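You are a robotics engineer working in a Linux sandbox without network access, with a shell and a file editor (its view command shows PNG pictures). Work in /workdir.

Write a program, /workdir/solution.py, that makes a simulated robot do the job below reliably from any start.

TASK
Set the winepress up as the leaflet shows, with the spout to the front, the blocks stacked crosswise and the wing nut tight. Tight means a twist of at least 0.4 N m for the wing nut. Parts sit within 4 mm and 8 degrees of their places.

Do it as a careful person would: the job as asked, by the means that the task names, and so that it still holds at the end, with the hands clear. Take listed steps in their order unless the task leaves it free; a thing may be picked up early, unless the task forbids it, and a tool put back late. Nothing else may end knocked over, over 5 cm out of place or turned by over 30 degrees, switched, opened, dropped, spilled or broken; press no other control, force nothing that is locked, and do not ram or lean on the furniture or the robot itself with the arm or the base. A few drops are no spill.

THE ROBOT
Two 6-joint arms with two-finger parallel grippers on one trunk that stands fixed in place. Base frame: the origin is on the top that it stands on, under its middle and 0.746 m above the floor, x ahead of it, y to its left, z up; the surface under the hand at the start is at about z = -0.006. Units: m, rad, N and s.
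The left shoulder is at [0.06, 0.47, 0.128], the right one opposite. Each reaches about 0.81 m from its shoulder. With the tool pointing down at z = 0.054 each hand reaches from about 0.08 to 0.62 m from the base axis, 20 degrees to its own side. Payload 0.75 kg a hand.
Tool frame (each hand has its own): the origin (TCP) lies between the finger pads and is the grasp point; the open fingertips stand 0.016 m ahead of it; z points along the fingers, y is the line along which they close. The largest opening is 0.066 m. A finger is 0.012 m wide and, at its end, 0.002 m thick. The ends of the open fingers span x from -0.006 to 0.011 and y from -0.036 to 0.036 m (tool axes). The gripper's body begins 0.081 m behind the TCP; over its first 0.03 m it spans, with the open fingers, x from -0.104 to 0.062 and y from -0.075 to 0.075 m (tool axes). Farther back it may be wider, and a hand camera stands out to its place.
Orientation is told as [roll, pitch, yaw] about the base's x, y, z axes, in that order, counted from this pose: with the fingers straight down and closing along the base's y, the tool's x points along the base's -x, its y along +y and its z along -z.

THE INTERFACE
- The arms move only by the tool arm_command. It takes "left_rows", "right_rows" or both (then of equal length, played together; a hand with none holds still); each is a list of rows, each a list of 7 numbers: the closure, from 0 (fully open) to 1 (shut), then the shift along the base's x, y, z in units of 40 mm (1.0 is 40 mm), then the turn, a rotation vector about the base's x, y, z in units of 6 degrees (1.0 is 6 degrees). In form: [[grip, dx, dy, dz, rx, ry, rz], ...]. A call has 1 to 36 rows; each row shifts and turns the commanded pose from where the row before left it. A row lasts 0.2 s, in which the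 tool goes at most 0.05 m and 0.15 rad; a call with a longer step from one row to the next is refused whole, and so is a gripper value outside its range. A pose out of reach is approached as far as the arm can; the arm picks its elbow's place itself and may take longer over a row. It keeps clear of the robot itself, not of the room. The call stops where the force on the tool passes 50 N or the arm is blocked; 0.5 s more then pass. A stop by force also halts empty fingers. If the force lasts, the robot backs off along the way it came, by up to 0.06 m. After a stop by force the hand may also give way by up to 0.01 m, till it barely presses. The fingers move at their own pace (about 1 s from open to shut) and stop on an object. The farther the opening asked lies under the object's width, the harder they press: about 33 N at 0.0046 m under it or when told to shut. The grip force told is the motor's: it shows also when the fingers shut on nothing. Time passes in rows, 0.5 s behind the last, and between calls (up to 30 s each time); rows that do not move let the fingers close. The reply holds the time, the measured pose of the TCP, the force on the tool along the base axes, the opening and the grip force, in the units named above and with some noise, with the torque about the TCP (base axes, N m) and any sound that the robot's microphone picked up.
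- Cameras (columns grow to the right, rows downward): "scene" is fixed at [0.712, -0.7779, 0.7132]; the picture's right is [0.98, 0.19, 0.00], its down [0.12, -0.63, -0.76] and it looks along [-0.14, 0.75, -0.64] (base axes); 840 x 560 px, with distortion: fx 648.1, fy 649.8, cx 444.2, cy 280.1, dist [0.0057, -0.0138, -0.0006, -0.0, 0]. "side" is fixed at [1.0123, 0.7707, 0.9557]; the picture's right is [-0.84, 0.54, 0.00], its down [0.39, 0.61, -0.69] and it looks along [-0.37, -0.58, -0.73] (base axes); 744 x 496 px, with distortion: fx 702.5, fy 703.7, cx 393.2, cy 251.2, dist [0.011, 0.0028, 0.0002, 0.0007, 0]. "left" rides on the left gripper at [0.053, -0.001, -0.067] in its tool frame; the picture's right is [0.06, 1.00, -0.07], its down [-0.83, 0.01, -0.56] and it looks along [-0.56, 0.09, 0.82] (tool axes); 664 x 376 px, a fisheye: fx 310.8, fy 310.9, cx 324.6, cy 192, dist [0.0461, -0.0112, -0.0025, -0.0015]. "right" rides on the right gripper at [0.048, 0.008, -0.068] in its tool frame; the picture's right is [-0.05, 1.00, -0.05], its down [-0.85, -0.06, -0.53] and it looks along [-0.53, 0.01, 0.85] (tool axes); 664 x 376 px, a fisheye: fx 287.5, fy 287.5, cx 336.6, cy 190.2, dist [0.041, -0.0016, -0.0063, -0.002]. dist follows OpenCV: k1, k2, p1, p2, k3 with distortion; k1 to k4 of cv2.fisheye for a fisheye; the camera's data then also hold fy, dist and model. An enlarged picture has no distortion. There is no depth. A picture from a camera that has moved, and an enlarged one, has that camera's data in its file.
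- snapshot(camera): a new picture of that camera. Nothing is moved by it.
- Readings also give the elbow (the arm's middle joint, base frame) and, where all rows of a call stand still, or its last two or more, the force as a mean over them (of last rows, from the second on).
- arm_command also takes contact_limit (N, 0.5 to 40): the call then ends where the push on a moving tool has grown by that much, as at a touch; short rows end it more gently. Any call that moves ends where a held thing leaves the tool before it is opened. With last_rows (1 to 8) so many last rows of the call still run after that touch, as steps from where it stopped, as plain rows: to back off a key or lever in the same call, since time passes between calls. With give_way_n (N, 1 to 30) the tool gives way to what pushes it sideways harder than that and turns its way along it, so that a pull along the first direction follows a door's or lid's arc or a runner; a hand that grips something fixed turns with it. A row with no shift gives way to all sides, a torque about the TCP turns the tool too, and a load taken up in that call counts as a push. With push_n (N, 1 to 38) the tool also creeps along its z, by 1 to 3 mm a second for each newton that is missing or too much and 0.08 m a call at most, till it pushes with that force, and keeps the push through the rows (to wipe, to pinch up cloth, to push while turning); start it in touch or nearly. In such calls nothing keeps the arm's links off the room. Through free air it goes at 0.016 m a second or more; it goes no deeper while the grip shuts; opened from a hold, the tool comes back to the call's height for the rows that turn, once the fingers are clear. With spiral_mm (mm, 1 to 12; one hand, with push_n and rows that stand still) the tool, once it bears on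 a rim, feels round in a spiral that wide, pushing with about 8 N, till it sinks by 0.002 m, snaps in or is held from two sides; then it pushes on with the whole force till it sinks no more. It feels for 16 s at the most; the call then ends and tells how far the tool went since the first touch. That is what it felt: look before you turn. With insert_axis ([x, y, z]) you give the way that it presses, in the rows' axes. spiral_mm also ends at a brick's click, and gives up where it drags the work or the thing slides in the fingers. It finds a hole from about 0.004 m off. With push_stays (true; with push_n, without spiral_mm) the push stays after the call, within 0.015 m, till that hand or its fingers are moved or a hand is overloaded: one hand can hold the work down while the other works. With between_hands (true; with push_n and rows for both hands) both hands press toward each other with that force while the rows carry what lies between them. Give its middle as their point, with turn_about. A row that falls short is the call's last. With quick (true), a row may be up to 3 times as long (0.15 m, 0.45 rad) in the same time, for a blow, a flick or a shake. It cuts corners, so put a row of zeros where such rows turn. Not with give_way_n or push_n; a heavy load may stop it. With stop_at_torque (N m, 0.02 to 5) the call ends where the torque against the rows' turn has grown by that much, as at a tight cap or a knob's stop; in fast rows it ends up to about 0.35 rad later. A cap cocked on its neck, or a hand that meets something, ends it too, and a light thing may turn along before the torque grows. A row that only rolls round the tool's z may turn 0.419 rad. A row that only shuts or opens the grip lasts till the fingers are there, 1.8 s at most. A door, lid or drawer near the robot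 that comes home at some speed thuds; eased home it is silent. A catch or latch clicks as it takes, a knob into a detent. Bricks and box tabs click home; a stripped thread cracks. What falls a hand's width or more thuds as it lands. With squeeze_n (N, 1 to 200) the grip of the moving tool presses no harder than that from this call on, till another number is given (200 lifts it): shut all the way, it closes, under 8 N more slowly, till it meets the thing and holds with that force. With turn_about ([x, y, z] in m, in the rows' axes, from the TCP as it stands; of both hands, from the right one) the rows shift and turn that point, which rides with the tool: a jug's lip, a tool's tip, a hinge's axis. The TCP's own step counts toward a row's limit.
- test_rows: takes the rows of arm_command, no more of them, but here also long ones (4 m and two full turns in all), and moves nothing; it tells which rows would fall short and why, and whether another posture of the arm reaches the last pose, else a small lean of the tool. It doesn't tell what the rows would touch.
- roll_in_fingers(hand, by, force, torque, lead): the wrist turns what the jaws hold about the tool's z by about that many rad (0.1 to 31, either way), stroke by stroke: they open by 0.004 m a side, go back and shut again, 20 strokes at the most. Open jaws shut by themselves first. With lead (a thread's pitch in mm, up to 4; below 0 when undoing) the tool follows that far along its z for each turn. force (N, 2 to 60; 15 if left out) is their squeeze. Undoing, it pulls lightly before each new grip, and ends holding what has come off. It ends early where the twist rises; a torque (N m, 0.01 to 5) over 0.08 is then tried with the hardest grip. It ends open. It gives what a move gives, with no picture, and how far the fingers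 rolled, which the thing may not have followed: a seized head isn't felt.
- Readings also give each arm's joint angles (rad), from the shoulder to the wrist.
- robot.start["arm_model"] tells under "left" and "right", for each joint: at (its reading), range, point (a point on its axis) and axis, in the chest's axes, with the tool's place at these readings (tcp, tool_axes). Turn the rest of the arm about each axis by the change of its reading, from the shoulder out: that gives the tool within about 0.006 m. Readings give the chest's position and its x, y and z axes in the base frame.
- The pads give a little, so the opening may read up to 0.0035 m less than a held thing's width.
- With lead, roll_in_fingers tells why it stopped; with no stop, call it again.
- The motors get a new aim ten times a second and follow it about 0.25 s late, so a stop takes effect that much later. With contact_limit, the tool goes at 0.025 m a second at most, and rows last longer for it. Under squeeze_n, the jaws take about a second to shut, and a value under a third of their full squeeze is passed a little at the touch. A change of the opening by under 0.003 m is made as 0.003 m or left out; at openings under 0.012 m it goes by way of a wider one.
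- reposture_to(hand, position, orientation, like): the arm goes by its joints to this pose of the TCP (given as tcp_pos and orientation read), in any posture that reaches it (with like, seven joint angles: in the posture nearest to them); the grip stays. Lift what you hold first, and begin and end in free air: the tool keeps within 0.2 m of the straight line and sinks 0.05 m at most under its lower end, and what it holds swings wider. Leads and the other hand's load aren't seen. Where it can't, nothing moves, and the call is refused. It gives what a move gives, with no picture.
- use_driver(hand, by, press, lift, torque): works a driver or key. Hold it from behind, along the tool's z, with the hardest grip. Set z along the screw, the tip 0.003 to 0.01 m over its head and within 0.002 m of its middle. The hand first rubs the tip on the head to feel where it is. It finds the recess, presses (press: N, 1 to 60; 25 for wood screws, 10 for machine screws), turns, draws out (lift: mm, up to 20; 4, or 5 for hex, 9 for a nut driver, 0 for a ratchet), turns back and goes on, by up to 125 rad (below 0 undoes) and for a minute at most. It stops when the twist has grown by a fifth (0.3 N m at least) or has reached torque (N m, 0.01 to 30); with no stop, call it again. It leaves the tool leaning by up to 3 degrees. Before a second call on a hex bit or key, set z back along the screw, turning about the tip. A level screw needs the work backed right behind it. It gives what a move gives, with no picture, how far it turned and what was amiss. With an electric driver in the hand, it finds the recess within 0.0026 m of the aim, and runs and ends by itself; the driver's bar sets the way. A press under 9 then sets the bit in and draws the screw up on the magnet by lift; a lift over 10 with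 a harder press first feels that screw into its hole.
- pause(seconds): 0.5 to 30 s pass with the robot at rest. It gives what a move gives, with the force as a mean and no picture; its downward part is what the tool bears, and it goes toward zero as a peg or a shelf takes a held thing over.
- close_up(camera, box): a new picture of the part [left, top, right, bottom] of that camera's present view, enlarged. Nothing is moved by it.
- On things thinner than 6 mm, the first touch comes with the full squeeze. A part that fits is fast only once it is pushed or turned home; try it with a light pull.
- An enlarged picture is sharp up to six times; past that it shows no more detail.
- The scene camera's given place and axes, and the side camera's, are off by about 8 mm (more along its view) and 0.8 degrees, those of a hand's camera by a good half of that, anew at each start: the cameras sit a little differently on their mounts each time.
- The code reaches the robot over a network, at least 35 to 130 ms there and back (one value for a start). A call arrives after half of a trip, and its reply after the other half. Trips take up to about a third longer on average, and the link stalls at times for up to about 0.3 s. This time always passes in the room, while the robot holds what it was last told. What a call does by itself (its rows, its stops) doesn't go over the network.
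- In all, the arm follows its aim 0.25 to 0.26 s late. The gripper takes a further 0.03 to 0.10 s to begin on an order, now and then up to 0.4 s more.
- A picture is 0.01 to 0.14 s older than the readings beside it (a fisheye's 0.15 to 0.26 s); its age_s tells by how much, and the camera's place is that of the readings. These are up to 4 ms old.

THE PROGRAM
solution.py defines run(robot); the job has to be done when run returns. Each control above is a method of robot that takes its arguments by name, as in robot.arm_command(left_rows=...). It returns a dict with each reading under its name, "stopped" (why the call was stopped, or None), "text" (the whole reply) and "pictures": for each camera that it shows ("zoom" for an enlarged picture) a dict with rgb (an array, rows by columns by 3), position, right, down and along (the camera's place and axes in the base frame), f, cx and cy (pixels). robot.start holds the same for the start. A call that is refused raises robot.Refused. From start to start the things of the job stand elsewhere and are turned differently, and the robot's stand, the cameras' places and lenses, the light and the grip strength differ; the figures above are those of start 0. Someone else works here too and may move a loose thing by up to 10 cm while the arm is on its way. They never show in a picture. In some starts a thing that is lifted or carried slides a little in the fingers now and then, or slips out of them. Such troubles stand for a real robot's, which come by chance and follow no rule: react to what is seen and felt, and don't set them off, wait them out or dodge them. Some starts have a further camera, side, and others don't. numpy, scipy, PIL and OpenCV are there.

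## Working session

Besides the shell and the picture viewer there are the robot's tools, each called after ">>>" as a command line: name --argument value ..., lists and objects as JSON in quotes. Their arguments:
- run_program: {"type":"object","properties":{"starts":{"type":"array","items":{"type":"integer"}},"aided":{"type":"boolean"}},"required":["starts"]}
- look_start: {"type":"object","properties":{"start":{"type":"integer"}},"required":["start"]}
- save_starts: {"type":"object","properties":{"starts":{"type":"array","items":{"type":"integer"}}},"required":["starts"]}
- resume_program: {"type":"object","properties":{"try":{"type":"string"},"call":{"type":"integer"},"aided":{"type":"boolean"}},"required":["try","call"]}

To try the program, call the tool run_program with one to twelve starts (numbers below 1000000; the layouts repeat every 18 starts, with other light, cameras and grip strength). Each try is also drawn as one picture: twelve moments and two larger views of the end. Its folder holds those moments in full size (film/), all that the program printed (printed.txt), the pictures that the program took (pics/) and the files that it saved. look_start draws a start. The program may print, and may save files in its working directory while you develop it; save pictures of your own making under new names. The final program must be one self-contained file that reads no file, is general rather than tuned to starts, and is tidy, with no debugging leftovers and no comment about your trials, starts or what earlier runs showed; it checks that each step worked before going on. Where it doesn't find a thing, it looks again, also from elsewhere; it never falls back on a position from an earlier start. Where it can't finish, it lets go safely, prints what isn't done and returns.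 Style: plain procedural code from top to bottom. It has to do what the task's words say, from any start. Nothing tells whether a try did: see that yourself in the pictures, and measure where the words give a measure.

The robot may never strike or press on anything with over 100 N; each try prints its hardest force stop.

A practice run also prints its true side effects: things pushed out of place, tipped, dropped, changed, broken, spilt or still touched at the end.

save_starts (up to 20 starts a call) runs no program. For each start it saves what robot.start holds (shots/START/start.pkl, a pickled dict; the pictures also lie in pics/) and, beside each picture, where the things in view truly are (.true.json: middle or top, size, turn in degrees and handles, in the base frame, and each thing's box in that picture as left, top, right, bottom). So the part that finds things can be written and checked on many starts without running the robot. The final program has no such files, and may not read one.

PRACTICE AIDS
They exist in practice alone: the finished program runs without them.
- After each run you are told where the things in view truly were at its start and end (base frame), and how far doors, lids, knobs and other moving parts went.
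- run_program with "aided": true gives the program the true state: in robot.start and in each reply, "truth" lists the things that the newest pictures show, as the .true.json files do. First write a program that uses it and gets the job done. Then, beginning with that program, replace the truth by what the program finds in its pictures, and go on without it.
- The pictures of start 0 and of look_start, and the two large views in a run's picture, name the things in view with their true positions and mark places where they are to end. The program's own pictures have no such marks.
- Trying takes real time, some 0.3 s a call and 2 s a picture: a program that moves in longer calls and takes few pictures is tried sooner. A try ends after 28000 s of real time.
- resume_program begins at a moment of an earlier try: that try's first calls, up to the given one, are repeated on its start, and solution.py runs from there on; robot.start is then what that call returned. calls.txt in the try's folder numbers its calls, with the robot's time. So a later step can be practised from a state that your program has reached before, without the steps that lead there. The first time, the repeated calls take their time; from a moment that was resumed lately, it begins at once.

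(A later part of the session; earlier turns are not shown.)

```bash
cd /workdir && export OMP_NUM_THREADS=1 OPENBLAS_NUM_THREADS=1 && python3 dev/judge.py 050; grep -v "look\|glide\|travel" runs/050_start108/log.txt | cut -c1-260 | tail -32; cat src/f_plan.py
```

```text
050_start100 OK  pa 1.0 ba 0.9 mo 1.1 mo 1.1 lo 1.3/4 lo 0.3 up 1.0/3 up 1.8/2 pl 1.3 nu 0.5 gap -0.0 2213s
050_start102 OK  pa 0.8 ba 0.9 mo 0.8 mo 1.3 lo 1.0 lo 1.5 up 1.9 up 1.2 pl 2.2 nu 0.5 gap -0.2 2444s
050_start103 OK  pa 0.7 ba 0.7 mo 1.0 mo 1.1 lo 1.5/3 lo 1.9 up 1.5/2 up 2.5/3 pl 1.2 nu 0.6 gap -0.5 2358s
050_start105 OK  pa 2.1/5 ba 1.4 mo 1.6 mo 2.8 lo 1.6 lo 1.1/2 up 1.0/2 up 1.6 pl 1.5 nu 0.5 gap 0.2 2453s
050_start106 BAD pa 0.4 ba 0.8 mo 0.9 mo 0.9 lo 1.5/4t90! lo 2.2 up 1.2/2 up 1.1/2 pl 1.0 nu 0.3 gap -0.2 2506s
050_start108 BAD pa 1.6 ba 2.4 mo 1.1 mo 2.6 lo 0.4 lo 0.4 up 33.9/89! up 34.3/89! pl 455.4t13! nu 219.9! gap -17.4 1135s
050_start98 OK  pa 1.3 ba 1.1 mo 0.9 mo 0.3 lo 1.3 lo 2.2 up 1.6 up 1.2 pl 2.0 nu 0.6 gap 0.1 2056s
050_start99 OK  pa 0.9/2 ba 1.2/2 mo 0.6 mo 1.0 lo 0.7 lo 0.4 up 1.4/2 up 1.6/2 pl 1.2 nu 0.6 gap 0.4 2450s
c298 t518 SURVEY missing [] s 0.932/0.928 [ 2. -6.  1.] front 0 leaflet [56.  1.  5.] y4 block 2 [-4. -6. -8.] y-1 wall 1064
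c301 t518 TURN basket 0.0
c301 t518 MISPLACED [] pa(0,-1 y-0) ba(1,-2 y180) mo(1,-0 y-0) mo(2,-1 y180) bl(0,-20 y1) bl(-0,21 y-179)
c301 t518 STEP upper
c301 t518 PLAN inf None block 2 False
c301 t518 PRINT Mishap: no grip on the block leads to its place.
c301 t518 RECOVER
c301 t518 SURVEY missing [] s 0.932/0.928 [ 2. -6.  1.] front 0 leaflet [56.  1.  5.] y4 block 2 [-5. -6. -8.] y-1 wall 1076
c304 t518 TURN basket 0.0
c304 t518 MISPLACED [] pa(0,-1 y-0) ba(1,-2 y180) mo(1,-0 y-0) mo(2,-1 y180) bl(0,-20 y1) bl(-0,21 y-179)
c304 t518 STEP upper
c304 t518 PLAN inf None block 2 False
c304 t518 PRINT Mishap: no grip on the block leads to its place.
c304 t518 RECOVER
c304 t518 SURVEY missing [] s 0.932/0.928 [ 2. -6.  1.] front 0 leaflet [56.  1.  5.] y4 block 2 [-5. -6. -8.] y-1 wall 1090
c307 t518 TURN basket 0.0
c307 t518 MISPLACED [] pa(0,-1 y-0) ba(1,-2 y180) mo(1,-0 y-0) mo(2,-1 y180) bl(0,-20 y1) bl(-0,21 y-179)
c307 t518 STEP upper
c307 t518 PLAN inf None block 2 False
c307 t518 PRINT Mishap: no grip on the block leads to its place.
c307 t518 RECOVER
c307 t518 SURVEY missing [] s 0.932/0.928 [ 2. -6.  1.] front 0 leaflet [56.  1.  5.] y4 block 2 [-5. -6. -8.] y-1 wall 1103
c310 t518 TURN basket 0.0
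c310 t518 MISPLACED [] pa(0,-1 y-0) ba(1,-2 y180) mo(1,-0 y-0) mo(2,-1 y180) bl(0,-20 y1) bl(-0,21 y-179)
c310 t518 STEP upper
c310 t518 PLAN inf None block 2 False
c310 t518 PRINT Mishap: no grip on the block leads to its place.
c310 t518 PRINT Giving up: no grip on the block leads to its place.
c316 t560 TURN basket 0.0
c316 t560 MISPLACED [] pa(0,-1 y-0) ba(1,-2 y180) mo(1,-0 y-0) mo(2,-1 y180) bl(0,-20 y1) bl(-0,21 y-179)
c316 t560 PRINT Not done: the upper blocks in place, the plate in place, the wing nut in place, the wing nut tight.
c316 t560 END wall 1135
# ---------------------------------------------------------------- choosing grips

WIDTHS = {"pan": [0.003], "basket": [0.004], "moon": [0.014], "block": [0.02], "plate": [0.0282], "nut": [0.03, 0.0093], "stand": [0.0116]}
SEAT = {"pan": 0.034, "basket": 0.038, "moon": 0.095, "lower": 0.125, "upper": 0.145, "plate": 0.165, "nut": 0.1975}
TILTS = np.array([-30, -15, 0, 15, 27, 37, 45, 52, 61]) * DEG
MEETING_POINT = np.array([0.35, 0, 0.26])


def pinches(what):
    """Where a kind of thing can be pinched: (x, y, z) in mm, the azimuth along the pinched faces in degrees, and a cost."""
    around = range(0, 360, 15)
    if what == "pan":
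        return [(*swept((75.5, 15.5), np.array([a * DEG]))[0], a + side, 0) for a in around if abs(a - 270) > 20 for side in (90, -90)]
    if what == "basket":
        return [(*swept((51.4, 68), np.array([a * DEG]))[0], a + side, 0) for a in around if 20 < a % 180 < 160 for side in (90, -90)]
    if what == "moon":
        return [(25, y, 24, a, (y / 35) ** 2) for y in (-22, -11, 0, 11, 22) for a in (90, -90)]
    if what == "block":
        return [(x, 0, 11.5, a, (x / 50) ** 2) for x in (-32, -22, -11, 0, 11, 22, 32) for a in (0, 180)]
    if what in ("plate", "stand"):
        return [(0, 0, 18 if what == "plate" else 50, a, 0) for a in around]
    hub = [(0, 0, 13, a + side, (a / 35) ** 2) for a in (-30, -15, 0, 15, 30) for side in (0, 180)]
    return hub + [(x, 0, 25, a, 1.5) for x in (-35, 35) for a in (0, 180)]


def grips(name, lean=0.0):
    """All grips as tool poses in the thing's axes, leaning sideways by so much, and their costs."""
    table = np.array(pinches(kind(name)))
    pinch = frame(table[:, :3] * scale() / 1000) @ about(Z, table[:, 3] * DEG) @ about(X, lean)
    poses = pinch[:, None] @ pointing(0, TILTS) @ frame(-PAD)
    return poses.reshape(-1, 4, 4), (table[:, 4:] + ((TILTS - 0.4) / 1.0) ** 2).ravel()


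def opening_for(name):
    """Wide enough to pass a thing, but for a half moon in the basket no wider than the rim allows."""
    return max(WIDTHS[kind(name)]) * scale() + (0.0075 if name in MOONS and from_spindle(name) < 0.04 else 0.012)


def holding(hand, pose):
    """The tool's pose that gives the held part this pose."""
    return pose @ inverse(state["belief"][held(hand)])


def hover_height(name, goal):
    """How far over its place, given in the stand's axes, a part is lined up."""
    if kind(name) == "moon":
        return 0.027
    return SPINDLE_TOP * scale() - goal[2, 3] + 0.007 if norm(goal[:2, 3]) < 0.008 else 0.012


def backed_off(pose):
    """From where a hand looks at its grip before it takes it, and where it goes after letting go."""
    return raised(pose, 0.025) @ frame(Z * -0.045)


def poised(pose):
    """From where a hand has its last look, just short of its grip."""
    return raised(pose, 0.016) @ frame(Z * -0.01)


def overload(joints, mass):
    """A cost that grows as lifting this mass takes the shoulder to the end of its strength."""
    upper, fore, pose = links("left", joints)
    elbow, wrist, tcp = [norm((at - upper)[..., :2, 3]) for at in (fore, fore @ frame(X * FOREARM), pose)]
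    return np.fmax((7 * elbow + 15 * wrist + (4 + 11.8 * mass) * tcp - 15) / 0.4, 0) ** 2


def strains(poses, rise, mass, spare):
    """The strain for each hand at tool poses and on the way up from them."""
    ways, result = (poses, backed_off(poses), *[raised(poses, height) for height in np.arange(rise, 0, -0.07)]), []
    for hand in HANDS:
        joints = [joints_for(hand, way) for way in ways]
        result.append(strain(np.array(joints), spare * (1 + mass)).max(0) + overload(joints[0], mass))
    return np.stack(result, -2)


def on_own_side(poses, spare):
    """For each hand, whether at these tool poses it leaves the other side of the meeting point free."""
    result = []
    for hand, side in zip(HANDS, (1, -1)):
        centres, radii = body(hand, joints_for(hand, poses), 0.04)
        result.append(np.minimum((side * centres[..., 1] - radii).min(-1), side * (poses @ frame(PAD))[..., 1, 3]) > 0.017 * spare)
    return np.stack(result, -2)


def grip_crowding(name, pose, hand, tools, rise, tree):
    """The crowding of tool poses by the other things, on the way in and up too, and by the gripped thing at its pose."""
    ways = [tools, *np.linspace(poised(tools), backed_off(tools), 3), *[raised(tools, height) for height in np.arange(rise, 0, -0.05)]]
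    ways = joints_for(hand, np.array(ways))
    by_others = np.max([crowding(hand, way, opening_for(name), tree) for way in ways], 0)
    total = by_others + 0.5 * crowding(hand, ways[0], opening_for(name), cKDTree(apply(pose, skin(name))))
    return total + np.clip(total - 1, 0, 3)


def level_poses(name, spots):
    """Upright poses of a part over each of these spots, turned every way."""
    return (frame(spots)[:, None] @ about(Z, np.arange(0, 360, 30) * DEG) @ frame(-skin(name).mean(0) * [1, 1, 0])).reshape(-1, 4, 4)


def free_poses(name, tree):
    """Poses on the board at which a part can be put down to be gripped anew."""
    grid = np.array([(x, y, 0) for x in np.linspace(-0.33, 0.33, 13) for y in (-0.11, -0.04, 0.04, 0.11)])
    spots = np.vstack([apply(place("board"), grid), [*middle_of(name)[:2], place("board")[2, 3]]])
    poses = level_poses(name, spots[over_board(spots, 0.04) & (tree.query(spots + 0.01 * Z)[0] > 0.03)])
    return poses[np.isinf(tree.query(apply(poses, skin(name)[:150]), distance_upper_bound=0.015)[0]).all(1)]


def likeness(poses, pose):
    return np.exp(-(((poses - pose) / [0.4, 0.4, 0.4, 0.03]) ** 2).sum((-1, -2)))


def cheapest_way(costs, starts, arrived, aloft):
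    """The (pose, hand, grip) of each taking and leaving on the cheapest way, and the cost of going on from each taking."""
    onward = np.where(arrived[:, None], 0, np.full(costs.shape[:2], np.inf))
    for _ in range(3):
        leaving = (costs + (costs + onward[..., None]).min(0)).min(2)
        leaving = np.where(aloft[:, None], leaving[:, ::-1], leaving.min(1, keepdims=True))
        onward[~starts & ~arrived] = leaving[~starts & ~arrived]
    ahead = costs + onward[..., None]
    total, stops = costs + ahead.min(0), []
    at = total[starts].min((1, 2)).argmin()
    while total[at].min() < 25 and not arrived[at]:
        hand = 1 - stops[-1][1] if stops and aloft[at] else total[at].min(1).argmin()
        grip = total[at, hand].argmin()
        stops += [(at, hand, grip), (ahead[:, hand, grip].argmin(), hand, grip)]
        at = stops[-1][0]
    return stops, total


def plan(name, goals, regrips):
    """The first leg of the cheapest way to bring a part to one of its goals, which are given in the stand's axes.

    Gives the cost, the hand, the grip, the pose to bring the part to, and the goal if that pose is one. With regrips,
    it may be put down or passed to the other hand. Crowding is dear to work out, so it is added along the best way only.
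    """
    holder, tree, (level, grip_costs) = carrier(name), obstacles(name), grips(name)
    leans = np.array([0, -10, 10, -20, 20] if kind(name) in ("moon", "block") and not holder else [0]) * DEG
    groups = [[place(name)] * len(leans), [place("stand") @ goal for goal in goals]]
    groups += [level_poses(name, [MEETING_POINT]), free_poses(name, tree)] if regrips else []
    poses, group = np.concatenate(groups), np.repeat(range(len(groups)), [len(members) for members in groups])
    starts, arrived, aloft = group == 0, group == 1, (group == 2) | (group == 0) & bool(holder)
    tools, spare = poses[:, None] @ level, np.ones((len(level), 1))
    tools[starts] = [place(name) @ grips(name, lean)[0] for lean in leans]
    if holder:
        tools[:, 0], grip_costs[0], spare[0] = holding(holder, poses), 0, 0.4
    rise, mass = max(hover_height(name, goals[0]), 0.025), state["mass"][kind(name)]
    costs = strains(tools, 0, mass, spare)
    costs[arrived] = strains(tools[arrived], rise, mass, spare)
    costs[aloft] += np.where(on_own_side(tools[aloft], spare[:, 0]), 0, np.inf)
    costs[starts] += (leans[:, None, None] / 0.25) ** 2
    costs += np.choose(group, [0, 0, 0.8, 1.3 + 1.5 * norm(poses[:, :2, 3] - poses[0, :2, 3])])[:, None, None] + grip_costs / 2
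    stale, checked = np.zeros(costs.shape), np.zeros(costs.shape, bool)
    for hand, pose, grip in state["tried"]:
        stale[:, HANDS.index(hand)] += 1.5 * likeness(poses, pose)[:, None] * likeness(tools, pose @ grip)
    costs += np.minimum(stale, 8)
    if holder:
        kept = 0, HANDS.index(holder), 0
        costs[kept[:2] if norm(middle_of(name) - skin(name).mean(0) * Z - MEETING_POINT) < 0.02 else 0] = np.inf
        costs[kept], checked[kept] = 0, True
    while True:
        stops, total = cheapest_way(costs, starts, arrived, aloft)
        if not stops:
            return np.inf, None, None, None, None
        if all(checked[stop] for stop in stops):
            (at, hand, grip), to = stops[0], stops[1][0]
            return total[stops[0]], HANDS[hand], inverse(poses[at]) @ tools[at, grip], poses[to], goals[to - len(leans)] if arrived[to] else None
        for at, hand, grip in [stop for stop in stops if not checked[stop]]:
            likely = np.argsort(np.where(checked[at, hand], np.inf, total[at, hand]))[:12]
            batch = np.unique([grip, *likely[np.isfinite(total[at, hand, likely]) & ~checked[at, hand, likely]]])
            costs[at, hand, batch] += grip_crowding(name, poses[at], HANDS[hand], tools[at, batch], rise if arrived[at] else 0.025, tree)
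            checked[at, hand, batch] = True


def best_plan(name, goals):
    direct = plan(name, goals, False)
    return direct if direct[0] < 2.6 else plan(name, goals, True)


def places(step):
    """The places that the leaflet shows for a step, in the stand's axes: for each one, the poses that are alike.

    The blocks are set a degree short of theirs, since the tightening nut turns them along.
    """
    def poses(x, y, *turns, short=0):
        return [about(Z, short) @ frame(np.array([x, y, SEAT[step]]) * scale()) @ about(Z, degrees * DEG) for degrees in turns]
    if step == "pan":
        return [poses(0, 0, 0)]
    if step == "basket":
        return [poses(0, 0, 0, 180)]
    if step == "moon":
        return [poses(0, 0, 0), poses(0, 0, 180)]
    if step == "lower":
        return [poses(0, y, 0, 180, short=DEG) for y in (0.022, -0.022)]
    if step == "upper":
        return [poses(x, 0, 90, 270, short=DEG) for x in (0.022, -0.022)]
    return [poses(0, 0, *range(0, 360, 15))]
```

View /workdir/runs/050_start108/film.png

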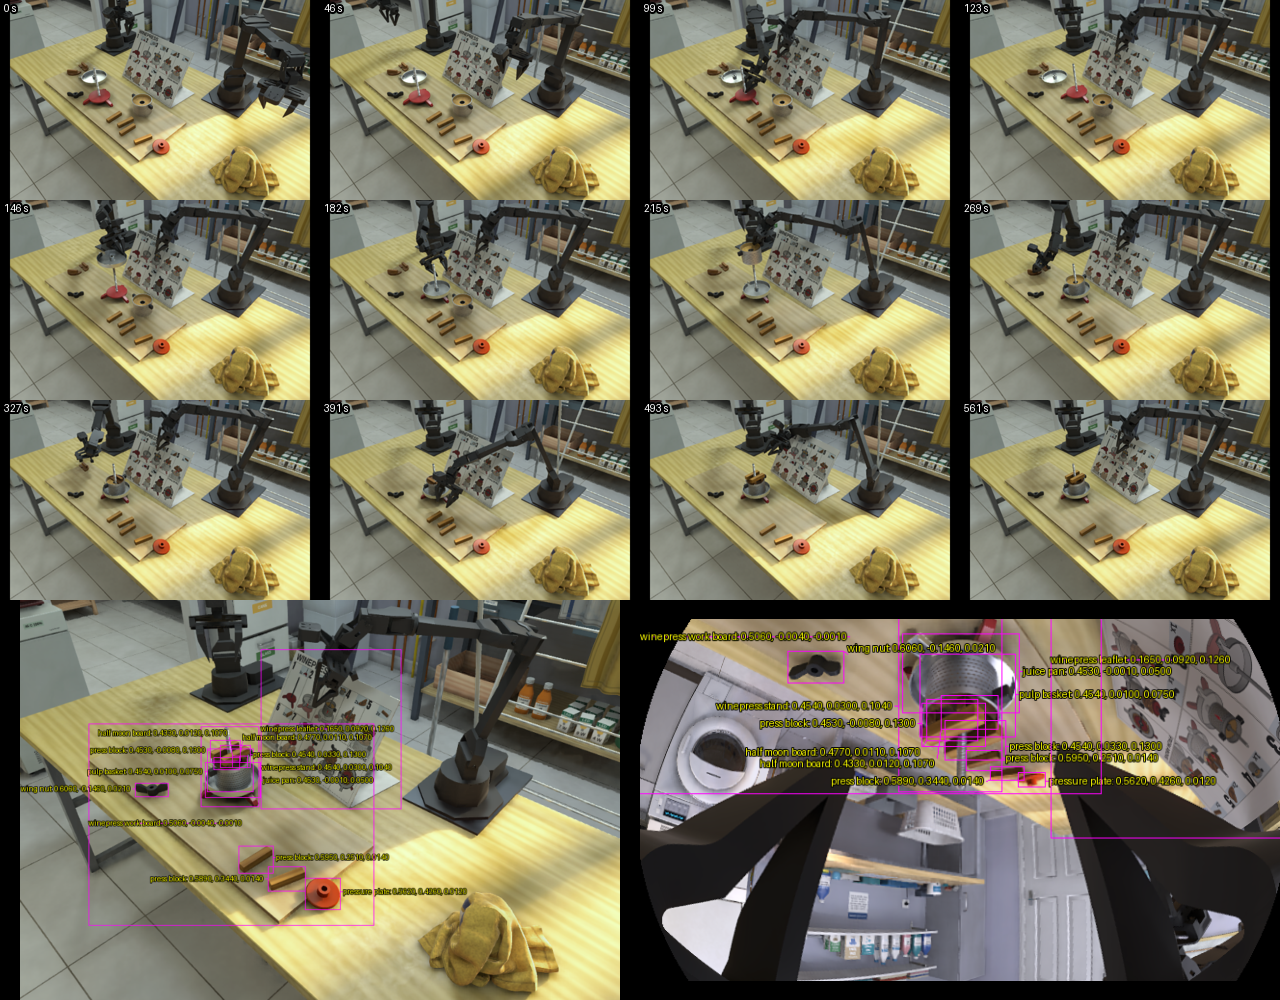

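```bash
cd /workdir && export OMP_NUM_THREADS=1 OPENBLAS_NUM_THREADS=1 && cat > tmp/t51.py <<'E'
exec(open('/workdir/dev/off.py').read())
d='050_start108'; restore(d,'end'); last=None; lb=None
for f in sorted(glob.glob(f'runs/{d}/p[01]*.pkl')):
    c=int(f[-8:-4]); D=pickle.load(open(f,'rb')); state.update(D['state'])
    t=[(t['centre'],t['yaw']) for t in D['truth'] or [] if 'leaflet' in t['name']]
    if t and t!=last: print(c,D['view']['camera'],t, 'believed', middle_of('leaflet').round(3) if known(['leaflet']) else '', heading(place('leaflet'))/DEG if known(['leaflet']) else ''); last=t
    if len(known(['block 2','board']))==2:
        z=(place('block 2')[:3,3]*1e3).round(),round(place('board')[2,3]*1e3,1)
        if lb is None or norm(z[0]-lb)>1.5: print('    ',c,D['view']['camera'],'block 2',z,state['matches'].get('block 2')); lb=z[0]
E
python3 tmp/t51.py; grep -v "look\|glide" runs/050_start108/log.txt | cut -c1-230 | head -90
```

```text
2 left [([0.221, 0.088, 0.126], 84.0)] believed  
     20 right block 2 (array([596., 239.,  -3.]), np.float64(3.7)) 0.4444811404552469
     23 right block 2 (array([595., 238.,  -2.]), np.float64(4.7)) 0.2957315550647576
     33 right block 2 (array([593., 239.,  -2.]), np.float64(4.9)) 0.2957315550647576
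268 left [([0.202, 0.089, 0.126], 82.0)] believed [0.24 0.08 0.13] 84.12392321708694
272 left [([0.201, 0.09, 0.126], 82.0)] believed [0.24 0.08 0.13] 84.12389401380771
277 left [([0.181, 0.091, 0.126], 81.0)] believed [0.24 0.08 0.13] 84.12361197192777
281 left [([0.166, 0.092, 0.126], 80.0)] believed [0.24 0.08 0.13] 84.12639453930721
285 left [([0.165, 0.092, 0.126], 80.0)] believed [0.24 0.08 0.13] 84.12717093962556
c1 t6   travel left [ 2.3 -1.1 -5.1  1.7  0.3 -0.2]
c3 t10   travel left [-3.1 -0.9  6.  -0.6 -0.4  0. ]
c5 t12   travel right [-0.8 -0.3 -1.7  0.3  0.2  0. ]
c7 t15   travel right [ 2.5 -1.3  7.6  1.  -0.1  0.1]
c13 t50   travel left [-1.9  0.4 -4.2  0.3  0.7  0.1]
c16 t54   travel right [-0.3 -1.3 -6.1 -0.5  0.4  0. ]
c18 t54 SURVEY missing [] s 0.934/0.928 [ 3. -7. -1.] front 0 block 2 [-3. -4. -7.] y-1 wall 305
c18 t54 PLAN 2.3 left block 1 goal
c18 t54 PLAN 2.0 left block 1 goal
c18 t54 PLAN 1.0 left block 3 goal
c18 t54 PLAN 1.0 left block 3 goal
c19 t88   travel right [-3.7 -0.4 -9.5 -1.3 -0.2  0. ]
c25 t95   shut right 0.0103
c31 t104 JUMP stand [ 0.1 -0.1  0.  -0.  -0.  -5.5]
c40 t112 SLID [-90.  40.   0.] went [-87.  39.   1.  -0.  -0.  -7.] reach [0.611, 0.618] [([0.454, 0.03], -2.0, 0)]
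c40 t112 SURVEY missing [] s 0.933/0.928 [ 3. -7. -1.] front 0 leaflet [0. 3. 6.] y0 block 2 [-4. -5. -7.] y-2 wall 420
c41 t116   travel left [ 1.5 -1.4  4.2 -0.6 -0.4  0.1]
c44 t123   travel right [ 1.3  2.8  6.7  0.5  0.6 -0.2]
c48 t123 TURN stand 0.0
c48 t123 SURVEY missing [] s 0.932/0.928 [ 2. -7. -1.] front 0 leaflet [0. 3. 6.] y0 block 2 [-4. -5. -7.] y-1 wall 434
c48 t123 STEP pan
c48 t123 PLAN 0.5 right pan goal
c48 t123 PICK pan right at [ 436.3 -219.     5.3] grip [-70.4   0.   14.4] tilt 45 wall 434
c49 t129   travel right [-1.4 -1.8 -0.4  0.3  1.3 -0.1]
c55 t137   shut right 0.0039
c56 t139  mass 0.139
c57 t139 PLAN 0.4 right pan goal
c57 t139  put_on
c58 t146   travel right [ 4.5  2.1 -6.7 -1.4 -0.1 -0.6]
c61 t146  line_up
c70 t155  sinks True 155.2
c73 t159  sinks True 104.5
c76 t163  sinks True 53.7
c79 t167  sinks True 3.0
c82 t172  let_go
c88 t178 TURN pan 0.0
c88 t178 SITS True pan [-0.5  1.   0.2  0.1 -0.  -0.3] | pan true [ 0.   0.8 32.5] y-0 t0 err [-0.6  0.2 -0.7] y-0 t0
c88 t178 STEP basket
c88 t178 PLAN 1.6 left basket goal
c90 t186   travel right [ 2.4  1.7  2.2  0.1 -0.2 -0. ]
c91 t186 PICK basket left at [449.4 194.8   4.9] grip [-41.5 -23.9  63.3] tilt 45 wall 530
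c92 t191   travel left [-2.3  3.1 -6.9  1.8  0.4 -0.3]
c100 t202   shut left 0.0039
c101 t204  mass 0.648
c102 t204 PLAN 0.2 left basket goal
c102 t204  put_on
c104 t216   travel left [ 1.6 -0.9 -3.3  0.6  1.9 -0. ]
c107 t216  line_up
c115 t223  sinks True 151.4
c118 t228  sinks True 101.9
c121 t232  sinks True 52.5
c124 t236  sinks True 3.0
c126 t240  let_go
c132 t246 TURN basket 0.0
c132 t246 TURN pan 0.0
c132 t246 SITS True basket [-0.3 -1.6  0.  -0.1  0.1 -0.1] | basket true [ 0.7 -2.3 35.7] y180 t0 err [-0.9  0.7 -0.3] y-0 t0
c132 t246 STEP moon
c132 t246 PLAN 0.5 right moon 1 goal
c134 t255   travel left [ 0.2  2.1 15.7 -0.3 -1.1  0.7]
c135 t255 PICK moon 1 right at [ 469.6 -379.6    5.3] grip [23.3 10.2 22.4] tilt 45 wall 636
c136 t261   travel right [-2.9 -1.6 -0.9 -1.   0.5 -0.1]
c146 t272   shut right 0.0118
c147 t274  mass 0.039
c148 t274 PLAN 0.2 right moon 1 goal
c148 t274  put_on
c150 t296   travel right [ 3.4  0.5 -8.7 -1.2  1.9  0.4]
c153 t296  line_up
c162 t305  sinks True 10.0
c165 t308  sinks True 2.0
c166 t310  let_go
c172 t315 TURN basket 0.0
c172 t315 SITS True moon 1 [ 2.  -0.4  0.   0.1 -0.3 -0.4] | moon 1 true [ 2.4 -1.  88.6] y180 t0 err [-0.4  0.8 -0.2] y-0 t0
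c172 t315 PLAN 1.2 right moon 2 goal
c172 t315 PICK moon 2 right at [ 421.4 -377.1    5.3] grip [ 23.3 -10.2  22.4] tilt 45 wall 728
c174 t328   travel right [-1.5 -0.1  3.6 -1.3  1.6 -0. ]
c181 t336   shut right 0.0118
c182 t339  mass 0.034
c183 t339 PLAN 0.7 right moon 2 goal
c183 t339  put_on
c185 t357   travel right [ 1.9  1.6 -9.4 -1.8  1.8 -0. ]
c188 t357 JUMP moon 2 [ 2.9  0.4  1.2 -0.7  4.7 -0.3]
c190 t357  line_up
c199 t366  sinks True 10.0
c202 t369  sinks True 2.0
c203 t371  let_go
c209 t376 TURN basket 0.0
c209 t376 SITS True moon 2 [ 0.2 -0.2 -0.1 -0.2 -0.2  0.2] | moon 2 true [ 0.9 -0.5 88.6] y-0 t0 err [-0.7  0.4 -0.1] y0 t0
c209 t376 SITS True moon 1 [ 1.9 -0.5  0.1 -0.1 -0.2 -0.4] | moon 1 true [ 2.4 -1.  88.6] y180 t0 err [-0.5  0.7 -0.1] y-0 t0
c209 t376 STEP lower
c209 t376 PLAN 3.1 left block 1 goal
```

```bash
cd /workdir && cat src/g_search.py; sed -n 52,83p src/b_shapes.py
```

```text
# ---------------------------------------------------------------- finding things

SEARCHED = np.array([[0.15, -0.7], [0.8, 0.7]])
# For each kind: the turn after which it looks alike, the step of the turns to try, and a match that leaves no doubt.
SEARCHES = {"stand": (120, 12, 0.65), "basket": (180, 12, 0.6), "pan": (360, 12, 0.48), "plate": (1, 1, 0.6),
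            "block": (180, 6, 0.7), "nut": (180, 10, 0.58), "moon": (360, 10, 0.62)}
CELL = 0.0025
SURE_MATCH = 0.42


def seen_from_above(view, height):
    """A picture's edge directions as they would lie on a level plane at this height, over the searched area."""
    y, x = np.meshgrid(*[np.arange(*SEARCHED[:, axis], CELL) for axis in (1, 0)], indexing="ij")
    points = apply(inverse(place(eye(view["camera"]))), np.dstack([x, y, np.full(x.shape, height)]))
    pixels = project(view, points)
    inside = (in_picture(view, pixels) & (points[..., 2] > 0.02)).astype(np.uint8)
    smooth = cv2.GaussianBlur(view["rgb"], (0, 0), 0.3 * CELL * view["f"] / np.median(norm(points[::9, ::9])))
    directions = prepared({"rgb": sample(smooth, pixels)}, None)["directions"] * cv2.erode(inside, np.ones((5, 5)))[..., None]
    return cv2.GaussianBlur(directions, (0, 0), 0.7) - 0.7 * cv2.GaussianBlur(directions, (0, 0), 5)


def candidates(view, name):
    """The upright poses at which the top edges of a thing agree best with a picture, with their scores."""
    note(view["reply"])
    model, ground = SHAPES[kind(name)], place("stand")[2, 3] if known(["stand"]) else 0.006
    on_top = model["sharp"] & (np.abs(model["along"][:, 2]) < 0.7) & (np.maximum(model["face_a"][:, 2], model["face_b"][:, 2]) > 0.7)
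    points, along = model["points"][on_top] * factors(name), model["along"][on_top]
    layers, reach = np.round(points[:, 2] / 0.008), int(norm(points[:, :2]).max() / CELL) + 2
    fields = {layer: cv2.split(seen_from_above(view, ground + points[layers == layer, 2].mean())) for layer in np.unique(layers)}
    turns, scores = about(Z, np.arange(0, *SEARCHES[kind(name)][:2]) * DEG), []
    for turned in turns:
        cells = np.round(apply(turned, points)[:, 1::-1] / CELL).astype(int) + reach
        wanted, score = doubled(unit(np.cross(apply(turned, along), Z))) / len(points), 0
        for layer, channels in fields.items():
            template = np.zeros((2 * reach + 1, 2 * reach + 1, 2), np.float32)
            np.add.at(template, tuple(cells[layers == layer].T), wanted[layers == layer])
            score += sum(cv2.filter2D(field, -1, part, borderType=cv2.BORDER_CONSTANT) for field, part in zip(channels, cv2.split(template)))
        scores.append(score)
    best = np.max(scores, 0)
    peaks = np.nonzero((best == cv2.dilate(best, np.ones((5, 5)))) & (best > 0.08))
    poses = frame(np.c_[SEARCHED[0] + CELL * np.c_[peaks[::-1]], np.full(len(peaks[0]), ground)]) @ turns[np.argmax(scores, 0)[peaks]]
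    probes = apply(inverse(place(eye(view["camera"]))) @ poses, skin(name)[:12])
    possible = (hidden(probes.reshape(-1, 3), screens(view["camera"])).reshape(-1, 12).mean(1) < 0.45) & ~overlaps(name, poses)
    return [(score, pose, view) for score, pose in zip(best[peaks][possible], poses[possible])]


def overlaps(name, poses, things=THINGS[2:], share=0.15):
    """For each pose, whether a thing would cover the same ground there as another one of these, with more than a share of it."""
    taken = np.vstack([-X] + [apply(place(thing), skin(thing)) for thing in known(things) if thing != name and not carrier(thing)])
    return np.isfinite(cKDTree(taken[:, :2]).query(apply(poses, skin(name)[:100])[..., :2], distance_upper_bound=0.0015)[0]).mean(-1) > share


def enter(name, pose):
    """Starts a thing's entry at a pose that was found in pictures which have been fitted to the stand."""
    assume(name, pose, np.array([0.009, 0.009, 0, 0, 0, 0.05]) * (name == "stand"))
    tied = np.eye(len(state["doubt"]))
    tied[entry(name)] = np.linalg.solve(influence(name)[:, entry(name)], influence("stand"))
    state["doubt"] = tied @ state["doubt"] @ tied.T


def suppose(name, pose, views):
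    """Starts a thing at a pose and fits it to these pictures in their order. Gives how well it matches on average."""
    enter(name, pose)
    swing = 0.007 / norm(skin(name)[:, :2]).max()
    tilt, matches = swing if name in PARTS else 0.002, []
    loosen([name], np.array([0.008, 0.008, 0.006, tilt, tilt, swing]), middle_of(name))
    for view in views:
        note(view["reply"])
        matches += fit(view, [name]).values()
        if np.mean(matches or [0]) < GOOD_MATCH:
            return 0.0
    return np.mean(matches)


def trial(name, pose, views):
    """How well a thing would match if it started at this pose, and where it would come to lie. Nothing is learned."""
    before = saved()
    result = suppose(name, pose, views), place(name)
    state.update(before)
    return result


def best_turned(name, pose, views, margin=0.0):
    """The turn of a round thing at which its legs, handles, wings or spout agree best. It has to beat the given one by a margin."""
    period, stride, _ = SEARCHES[name]
    poses, totals = pose @ about(Z, wrapped(np.arange(0, period, stride / 2), period) * DEG), np.zeros(1)
    for view in views:
        note(view["reply"])
        scores = np.array([agreement(view, name, turned, 0.002) for turned in poses])
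        scores[0] += margin
        totals = totals + scores * np.median(scores)
    return poses[totals.argmax()]


def discover(what, views, sure):
    """Finds those missing things of a kind that match at least this well in these pictures."""
    if what != "stand" and not known(["stand"]):
        return
    missing, tried = [name for name in THINGS if kind(name) == what and not known([name])], []
    ranked = sorted((found for view in views for name in missing[:1] for found in candidates(view, name)), key=lambda found: -found[0])
    for score, pose, view in ranked[:8 + 6 * len(missing)]:
        if not any(match > SEARCHES[what][2] and norm(difference(pose, fitted)[:2]) < 0.008 for match, fitted, _ in tried):
            in_order = sorted(views, key=lambda further: further is not view)
            match, fitted = trial(missing[0], pose, in_order)
            if match:
                match, fitted = trial(missing[0], best_turned(what, fitted, views) if what in ("stand", "basket", "pan") else fitted, in_order)
            tried.append((match, fitted, in_order))
    for match, fitted, in_order in sorted(tried, key=lambda found: -found[0]):
        if missing and match > sure and not overlaps(what, fitted):
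            name = missing.pop(0)
            state["matches"][name] = suppose(name, fitted, in_order)


def find_board(views):
    """Looks for two pairs of parallel edges around the stand, in the sum of all pictures as seen from above."""
    centre, total, best = place("stand")[:3, 3], 0, (-np.inf,)
    for view in views:
        note(view["reply"])
        total = total + seen_from_above(view, centre[2])
    along, across = np.arange(-0.6, 0.6, CELL), np.arange(-0.3, 0.3, CELL)

    def edge_pair(offsets, strength, size):
        fits = (offsets[:, None] < -0.05) & (offsets > 0.05) & (np.abs((offsets - offsets[:, None]) / size - 1) < 0.05)
        low, high = np.unravel_index(np.where(fits, strength[:, None] + strength, -np.inf).argmax(), fits.shape)
        return strength[low] + strength[high], offsets[low], offsets[high]

    for angle in np.arange(0, np.pi, 0.5 * DEG):
        pose = frame(centre) @ about(Z, angle)
        points = apply(pose, np.dstack([*np.meshgrid(along, across), np.zeros((len(across), len(along)))]))
        crosswise = sample(total, (points[..., :2] - SEARCHED[0]) / CELL) @ doubled(pose[:2, 0])
        sides, near, far = edge_pair(across, -crosswise[:, np.abs(along) < 0.38].mean(1), BOARD_SIZE[1])
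        ends, first, last = edge_pair(along, crosswise[(across > near) & (across < far)].mean(0), BOARD_SIZE[0])
        if sides + ends > best[0]:
            best = sides + ends, pose @ frame([(first + last) / 2, (near + far) / 2, 0]), [last - first, far - near] / BOARD_SIZE
    if best[0] > 1.2:
        enter("board", best[1])
        state["belief"]["size"] = np.r_[scale(), best[2], 1, 1, 1]


def find_leaflet(views):
    """Tries the outline of the leaflet's front at all places between the robot and the stand."""
    model, (x, _, z) = SHAPES["leaflet"], place("stand")[:3, 3]
    front = np.flatnonzero(np.minimum(model["face_a"][:, 1], model["face_b"][:, 1]) < -0.8)[::15]
    spots = frame([(a, b, z - 0.0115) for a in np.arange(0.05, x - 0.15, 0.008) for b in np.arange(-0.35, 0.35, 0.008)])
    poses = spots @ about(Z, np.arange(60, 121, 2) * DEG)[:, None]
    scores = np.zeros(poses.shape[:2])
    for view in views:
        note(view["reply"])
        field = cv2.GaussianBlur(view["directions"], (0, 0), 2.5) - cv2.GaussianBlur(view["directions"], (0, 0), 9)
        for score, seen in zip(scores, inverse(place(eye(view["camera"]))) @ poses):
            pixels, normals = edge_pixels(view, apply(seen, model["points"][front]), model["along"][front] @ seen[0, :3, :3].T)
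            score += ((sample(field, pixels) * doubled(normals)).sum(2) * in_picture(view, pixels)).sum(1)
    ranked, tried = poses.reshape(-1, 4, 4)[np.argsort(-scores.ravel())], []
    for _ in range(12):
        tried.append(trial("leaflet", ranked[0], views))
        ranked = ranked[norm(apply(ranked, skin("leaflet")[:5]) - apply(ranked[0], skin("leaflet")[:5])).max(1) > 0.025]
    match, fitted = max(tried, key=lambda found: found[0])
    if match > SURE_MATCH:
        enter("leaflet", fitted)


def paleness(view):
    """For each gap between the stand's legs, how much paler the rim is in its middle than beside it; nan if that doesn't show."""
    back, offsets, result = inverse(place(eye(view["camera"]))) @ place("stand"), np.arange(-44, 44, 0.5), []
    for middle in (270, 30, 150):
        angles = (middle + offsets) * DEG
        rim = apply(back, swept(np.array([0.0595, 0.029]) * scale(), angles))
        square_on = (-unit(rim) * (swept((1, 0), angles) @ back[:3, :3].T)).sum(1)
        shows = (square_on > 0.25) & in_picture(view, project(view, rim)) & ~hidden(rim, screens(view["camera"]))
        red, green, _ = sample(view["rgb"].astype(np.float32), project(view, rim[None]))[0].T
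        within, beside = [(green / (red + 1))[shows & part] for part in (np.abs(offsets) < 12, np.abs(offsets) > 24)]
        result.append(np.median(within) / np.median(beside) if len(within) > 28 and len(beside) > 15 else np.nan)
    return result


# ---------------------------------------------------------------- the arms

SHOULDER = {"left": np.array([0.06, 0.47, 0.128]), "right": np.array([0.06, -0.47, 0.128])}
UPPER_ARM, FOREARM, HAND_LENGTH = np.array([0.05955, 0, 0.3]), 0.3, 0.19974
FINGERS_DOWN = about(Y, np.pi)
JOINT_SIGNS = {"left": np.array([-1, 1, 1, -1, 1, -1]), "right": np.ones(6)}


def links(hand, joints):
    """Poses of the upper arm, the forearm and the tool."""
    q = np.moveaxis(joints, -1, 0)
    upper = frame(SHOULDER[hand]) @ about(Z, q[0]) @ about(Y, q[1])
    fore = upper @ frame(UPPER_ARM) @ about(Y, q[2] - np.pi / 2)
    wrist = fore @ frame(X * FOREARM) @ about(X, q[3]) @ about(Y, q[4]) @ about(X, q[5])
    return upper, fore, wrist @ frame(X * HAND_LENGTH) @ about(Y, np.pi / 2)


def posture(hand, pose):
    """Joint angles for a tool pose, elbow up; not a number where the pose is out of reach."""
    wrist = pose[..., :3, 3] - HAND_LENGTH * pose[..., :3, 2] - SHOULDER[hand]
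    reach, upper = norm(wrist), norm(UPPER_ARM)
    reach = np.where((reach > 0.1) & (reach < upper + FOREARM), reach, np.nan)
    rise = np.arcsin(wrist[..., 2] / reach)
    waist = np.arctan2(wrist[..., 1], wrist[..., 0])
    lean = np.arccos((upper ** 2 + reach ** 2 - FOREARM ** 2) / (2 * upper * reach))
    slope = np.arccos((FOREARM ** 2 + reach ** 2 - upper ** 2) / (2 * FOREARM * reach)) - rise
    shoulder = np.arctan2(UPPER_ARM[2], UPPER_ARM[0]) - rise - lean
    rest = about(Y, -slope) @ about(Z, -waist) @ pose @ about(Y, -np.pi / 2)
    return np.stack([waist, shoulder, np.pi / 2 + slope - shoulder, np.arctan2(rest[..., 1, 0], -rest[..., 2, 0]),
                     np.arccos(np.clip(rest[..., 0, 0], -1, 1)), np.arctan2(rest[..., 0, 1], rest[..., 0, 2])], -1)
```

```bash
cd /workdir && export OMP_NUM_THREADS=1 OPENBLAS_NUM_THREADS=1 && grep -v "look" runs/050_start108/log.txt | cut -c1-200 | awk '{c=substr($1,2)+0} c>=209 && c<=286' ; cat > tmp/t52.py <<'E'
exec(open('/workdir/dev/off.py').read())
d='050_start108'; restore(d,'end')
for f in sorted(glob.glob(f'runs/{d}/p[01]*.pkl')):
    c=int(f[-8:-4])
    if 255<c<290:
        D=pickle.load(open(f,'rb')); state.update(D['state'])
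        tree=cKDTree(apply(place('leaflet'),skin('leaflet')))
        ce,r=body('left',read_joints('left')[None],reading('left','finger_gap')); dd=tree.query(ce[0])[0]-r; i=dd.argmin()
        print(c,read_joints('left'),'min %.0f'%(dd[i]*1e3),i,'r',r[i],ce[0,i].round(3),'crowd',crowding('left',read_joints('left')[None],.03,tree))
E
python3 tmp/t52.py; grep -n -B12 -A16 "^def body" src/*.py | cut -d- -f3-
```

```text
c209 t376 TURN basket 0.0
c209 t376 SITS True moon 2 [ 0.2 -0.2 -0.1 -0.2 -0.2  0.2] | moon 2 true [ 0.9 -0.5 88.6] y-0 t0 err [-0.7  0.4 -0.1] y0 t0
c209 t376 SITS True moon 1 [ 1.9 -0.5  0.1 -0.1 -0.2 -0.4] | moon 1 true [ 2.4 -1.  88.6] y180 t0 err [-0.5  0.7 -0.1] y-0 t0
c209 t376 STEP lower
c209 t376 PLAN 3.1 left block 1 goal
c211 t386   travel right [ 0.7  1.3  5.1 -0.3 -0.8  0.1]
c212 t386 PICK block 1 left at [582.1 134.1   5.5] grip [-20.5  -0.   10.7] tilt 37 wall 831
c213 t391   travel left [-6.4  1.7 -8.7  0.8  0.3  0.2]
c216 t395   glide left [ 0.9  0.  -0.1 -0.2  0.   0.2]
c220 t398   glide left [ 0.2  1.1  0.7 -0.2  0.1 -0.3]
c221 t399   shut left 0.0174
c222 t401   glide left [ 1.4 -1.8  4.8 -0.5 -0.4  0.1]
c222 t401  mass 0.019
c223 t401 PLAN 0.2 left block 1 goal
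c223 t401  put_on
c224 t410   travel left [ 1.3 -1.3 -0.7  0.2 -0.4  0.1]
c227 t410  line_up
c228 t413   glide left [-0.3 -0.7 -1.2  0.3  0.2 -0.4]
c232 t415   glide left [ 0.1 -1.6  3.3 -0.3 -0.1 -0.1]
c234 t415  sinks True 2.5
c235 t418   glide left [-1.   0.2 -0.1 -0.2  0.   0.2]
c236 t419   glide left [-0.2  1.1 -2.3  0.2  0.   0.2]
c237 t420   glide left [ 0.5 -1.5  4.5 -0.6 -0.2 -0. ]
c238 t422   glide left [-0.3  0.6  0.2  0.1  0.1  0. ]
c238 t422  let_go
c241 t428   glide left [ 1.6  0.5 -6.6  0.6  0.3  0.3]
c244 t428 TURN basket 0.0
c244 t428 SITS True block 1 [ 0.1  0.8 -0.1  0.1  0.1  0.1] | block 1 true [ -0.1  20.7 116.2] y-179 t0 err [-0.1  0.6  0.1] y0 t0
c244 t428 PLAN 4.1 left block 3 [350.    0.1 260. ]
c244 t428 PICK block 3 left at [570.5 202.7   5.5] grip [20.5  0.  10.7] tilt 52 wall 895
c246 t440   travel left [-4.4  2.5 16.8 -2.2  0.2 -0.9]
c251 t445   glide left [-1.2  0.8 -0.  -0.4 -0.1 -0.2]
c255 t448   glide left [ 0.3  1.1  3.3 -0.3 -0.   0.1]
c256 t449   glide left [ 1.8  0.9  3.8  0.  -0.4  0.2]
c257 t450   glide left [ 1.2 -1.3  1.8 -0.6 -0.4  0.2]
c258 t452   glide left [-0.1 -1.   0.3 -0.3  0.   0.1]
c259 t453   shut left 0.0175
c260 t456   glide left [-0.1 -0.3 -0.3 -0.1  0.   0.1]
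c260 t456  mass 0.019
c261 t456 PLAN 2.5 left block 3 goal
c261 t456  put_on
c262 t468   travel left [ 1.2 -3.1 -3.   0.9 -0.5  0.3]
c265 t468 JUMP block 3 [11.3 -1.7  3.5  2.2 17.5  0.7]
c265 t468  line_up
c266 t472   glide left [ 0.3  0.9 -0.6  0.1  0.1 -0.4]
c267 t474   glide left [ 0.2  0.6 -0.   0.  -0.2 -0. ]
c271 t477   glide left [ 0.2  0.5  0.8  0.3  0.1 -0.1]
c273 t477  sinks True 2.5
c273 t477  let_go
c276 t484   glide left [-0.3 -1.5 -2.2  0.3 -0.5 -0.1]
c279 t484 TURN basket 0.0
c279 t484 SITS True block 3 [-0.3  0.4 -0.1  0.3  0.1 -0.4] | block 3 true [  0.3 -20.3 116.2] y1 t0 err [-0.3  0.1  0.1] y-0 t0
c279 t484 SITS True block 1 [ 0.   0.6 -0.1 -0.1  0.1  0.1] | block 1 true [ -0.1  20.7 116.2] y-179 t0 err [-0.2  0.4  0.1] y0 t0
c279 t484 STEP upper
c279 t484 PLAN inf None block 2 False
c279 t484 PRINT Mishap: no grip on the block leads to its place.
c279 t484 RECOVER
c280 t493   glide left [-1.6 -0.2 -1.5  0.4  0.1 -0.4]
c280 t493 SURVEY missing [] s 0.931/0.928 [ 2. -6.  1.] front 0 leaflet [40.  1.  5.] y3 block 2 [-4. -6. -8.] y-1 wall 990
c283 t493 TURN basket 0.0
c283 t493 MISPLACED [] pa(0,-1 y-0) ba(1,-2 y180) mo(1,-0 y-0) mo(2,-1 y180) bl(0,-20 y1) bl(-0,21 y-179)
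c283 t493 STEP upper
c283 t493 PLAN inf None block 2 False
c283 t493 PRINT Mishap: no grip on the block leads to its place.
c283 t493 RECOVER
c284 t501   glide left [-1.2 -0.1  1.   0.  -0.4 -0.1]
c284 t501 SURVEY missing [] s 0.931/0.928 [ 2. -6.  1.] front 0 leaflet [55.  1.  5.] y4 block 2 [-4. -6. -8.] y-1 wall 1005
261 [-0.61  0.45  1.86  1.62  0.35 -1.89] min 49 13 r 0.05 [0.25 0.34 0.33] crowd [0.]
263 [-1.16  0.66  1.07  0.99  1.13 -1.44] min 5 13 r 0.05 [0.17 0.2  0.32] crowd [2.06]
264 [-1.16  0.66  1.07  0.99  1.13 -1.44] min 5 13 r 0.05 [0.17 0.2  0.32] crowd [2.06]
265 [-1.16  0.66  1.07  0.99  1.13 -1.44] min 5 13 r 0.05 [0.17 0.2  0.32] crowd [2.06]
268 [-1.21  0.66  1.32  1.42  1.14 -1.89] min -17 15 r 0.033 [0.18 0.14 0.28] crowd [46.29]
269 [-1.21  0.66  1.32  1.42  1.14 -1.89] min -17 15 r 0.033 [0.18 0.14 0.28] crowd [46.29]
270 [-1.21  0.66  1.32  1.42  1.14 -1.89] min -17 15 r 0.033 [0.18 0.14 0.28] crowd [46.29]
272 [-1.21  0.67  1.32  1.42  1.14 -1.9 ] min -19 15 r 0.033 [0.18 0.14 0.28] crowd [52.23]
273 [-1.21  0.67  1.32  1.42  1.14 -1.9 ] min -19 15 r 0.033 [0.18 0.14 0.28] crowd [52.23]
277 [-1.29  0.58  1.36  1.38  1.22 -1.87] min -24 19 r 0.033 [0.17 0.06 0.27] crowd [64.58]
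278 [-1.29  0.58  1.36  1.38  1.22 -1.87] min -24 19 r 0.033 [0.17 0.06 0.27] crowd [64.58]
279 [-1.29  0.58  1.36  1.38  1.22 -1.87] min -24 19 r 0.033 [0.17 0.06 0.27] crowd [64.58]
281 [-1.38  0.5   1.37  1.33  1.31 -1.8 ] min -22 23 r 0.033 [ 0.17 -0.01  0.27] crowd [28.45]
282 [-1.38  0.5   1.37  1.33  1.31 -1.8 ] min -22 23 r 0.033 [ 0.17 -0.01  0.27] crowd [28.45]
283 [-1.38  0.5   1.37  1.33  1.31 -1.8 ] min -22 23 r 0.033 [ 0.17 -0.01  0.27] crowd [28.45]
285 [-1.47  0.44  1.33  1.3   1.42 -1.73] min 5 64 r 0.0105 [ 0.2  -0.01  0.23] crowd [0.42]
286 [-1.47  0.44  1.33  1.3   1.42 -1.73] min 5 64 r 0.0105 [ 0.2  -0.01  0.23] crowd [0.42]
287 [-1.47  0.44  1.33  1.3   1.42 -1.73] min 5 64 r 0.0105 [ 0.2  -0.01  0.23] crowd [0.42]
289 [-1.57  0.41  1.25  1.28  1.54 -1.64] min -0 64 r 0.0105 [ 0.15 -0.01  0.27] crowd [2.25]
    return np.concatenate([np.linspace((*a, radius), (*b, radius), count) for a, b, radius, count in strings]) / 1000


UPPER_BEADS = beads(((0, 0, 0), (0, 0, 40), 62, 2), ((0, 0, 90), (0, 0, 240), 32, 7), ((5, 0, 285), (60, 0, 300), 55, 3))
FORE_BEADS = beads(((40, 0, 0), (60, 0, 0), 50, 2), ((100, 0, 0), (300, 0, 0), 33, 9))
HAND_BEADS = beads(((0, 0, -180), (0, 0, -150), 33, 2), ((-10, 0, -125), (-10, 0, -105), 28, 2), ((3, -62, -85), (3, 62, -85), 22, 9),
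                   ((-8, -64, -89), (-8, 64, -89), 22, 2), ((14, -64, -89), (14, 64, -89), 22, 2),
                   ((-52, 0, -121), (-60, 0, -121), 14, 2), ((-76, -10, -120), (-76, 10, -120), 16, 2),
                   ((-95, -10, -108), (-95, 10, -108), 16, 2))
FINGER_BEADS = beads(((-10, 14, -32), (10, 14, -32), 10, 3), ((-15, 16, -48), (22, 16, -48), 12, 4), ((-7, 16, -64), (14, 16, -64), 12, 2))


src/b_shapes.py:293:def body(hand, joints, opening):
    """Centres and radii of balls that fill an arm, all but its fingertips, for one posture or for many."""
    upper, fore, _ = links(hand, joints + state["belief"][f"joints {hand}"])
    one_finger = FINGER_BEADS + [0, opening / 2, 0, 0]
    camera = [*apply(state["belief"][f"camera {hand}"], Z * -0.011), 0.0105]
    at_tool = np.vstack([HAND_BEADS, one_finger, one_finger * [1, -1, 1, 1], camera])
    groups = ((upper, UPPER_BEADS), (fore, FORE_BEADS), (tool(hand, joints), at_tool))
    return (np.concatenate([apply(pose, balls[:, :3]) for pose, balls in groups], -2),
            np.concatenate([balls[:, 3] for _, balls in groups]))


def fingers(hand):
    return [f"finger- {hand}", f"finger+ {hand}"]


def other(hand):
    return "left" if hand == "right" else "right"
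```

```bash
cd /workdir && ls runs/050_start108/film/ && grep -v "look\|glide\|travel" runs/050_start106/log.txt | grep -n -i -A7 -B4 "mishap" | cut -c1-250
```

```text
00_0s.png
01_46s.png
02_99s.png
03_123s.png
04_146s.png
05_182s.png
06_215s.png
07_269s.png
08_327s.png
09_391s.png
10_493s.png
11_561s.png
91-c277 t472 PLAN 1.3 left block 1 goal
92-c277 t472 PICK block 1 left at [391.7 168.5   9.9] grip [-21.1   0.   11. ] tilt 52 wall 918
93-c287 t488   shut left 0.0179
94-c288 t488 STOPPED stopped in row 8 (left hand): the held thing left the tool; the commanded pose is now the measured one
95:c288 t490 PRINT Mishap: the left arm stopped: stopped in row 8 (left hand): the held thing left the tool; the commanded pose is now the measured one.
96-c288 t490 RECOVER
97-c292 t492 SURVEY missing [] s 0.958/0.956 [-1.  3.  1.] front -0 wall 942
98-c295 t492 TURN basket 0.0
99-c295 t492 MISPLACED [] pa(-0,0 y-0) ba(0,-1 y-180) mo(0,-1 y-180) mo(1,1 y-0)
100-c295 t492 STEP lower
101-c295 t492 PLAN 4.1 left block 1 goal
102-c295 t492 PICK block 1 left at [389.8 166.2   9.8] grip [-30.7   0.   11. ] tilt 45 wall 951
--
104-c305 t514  mass 0.019
105-c306 t514 PLAN 0.2 left block 1 goal
106-c306 t514  put_on
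107-c307 t514 STOPPED stopped in row 9 (left hand): the held thing left the tool; the commanded pose is now the measured one
108:c307 t521 PRINT Mishap: the left arm stopped: stopped in row 9 (left hand): the held thing left the tool; the commanded pose is now the measured one.
109-c307 t521 RECOVER
110-c311 t523 JUMP block 1 [-31.8  23.3  -1.8  -3.3  -1.4  -6.3]
111-c311 t523 SURVEY missing [] s 0.959/0.956 [-1.  3.  1.] front -0 wall 994
112-c314 t523 TURN basket 0.0
113-c314 t523 MISPLACED [] pa(-0,0 y-0) ba(0,-1 y-180) mo(0,-1 y-180) mo(1,1 y-0)
114-c314 t523 STEP lower
115-c314 t523 PLAN 4.2 left block 1 [391.2 169.4   9.7]
```

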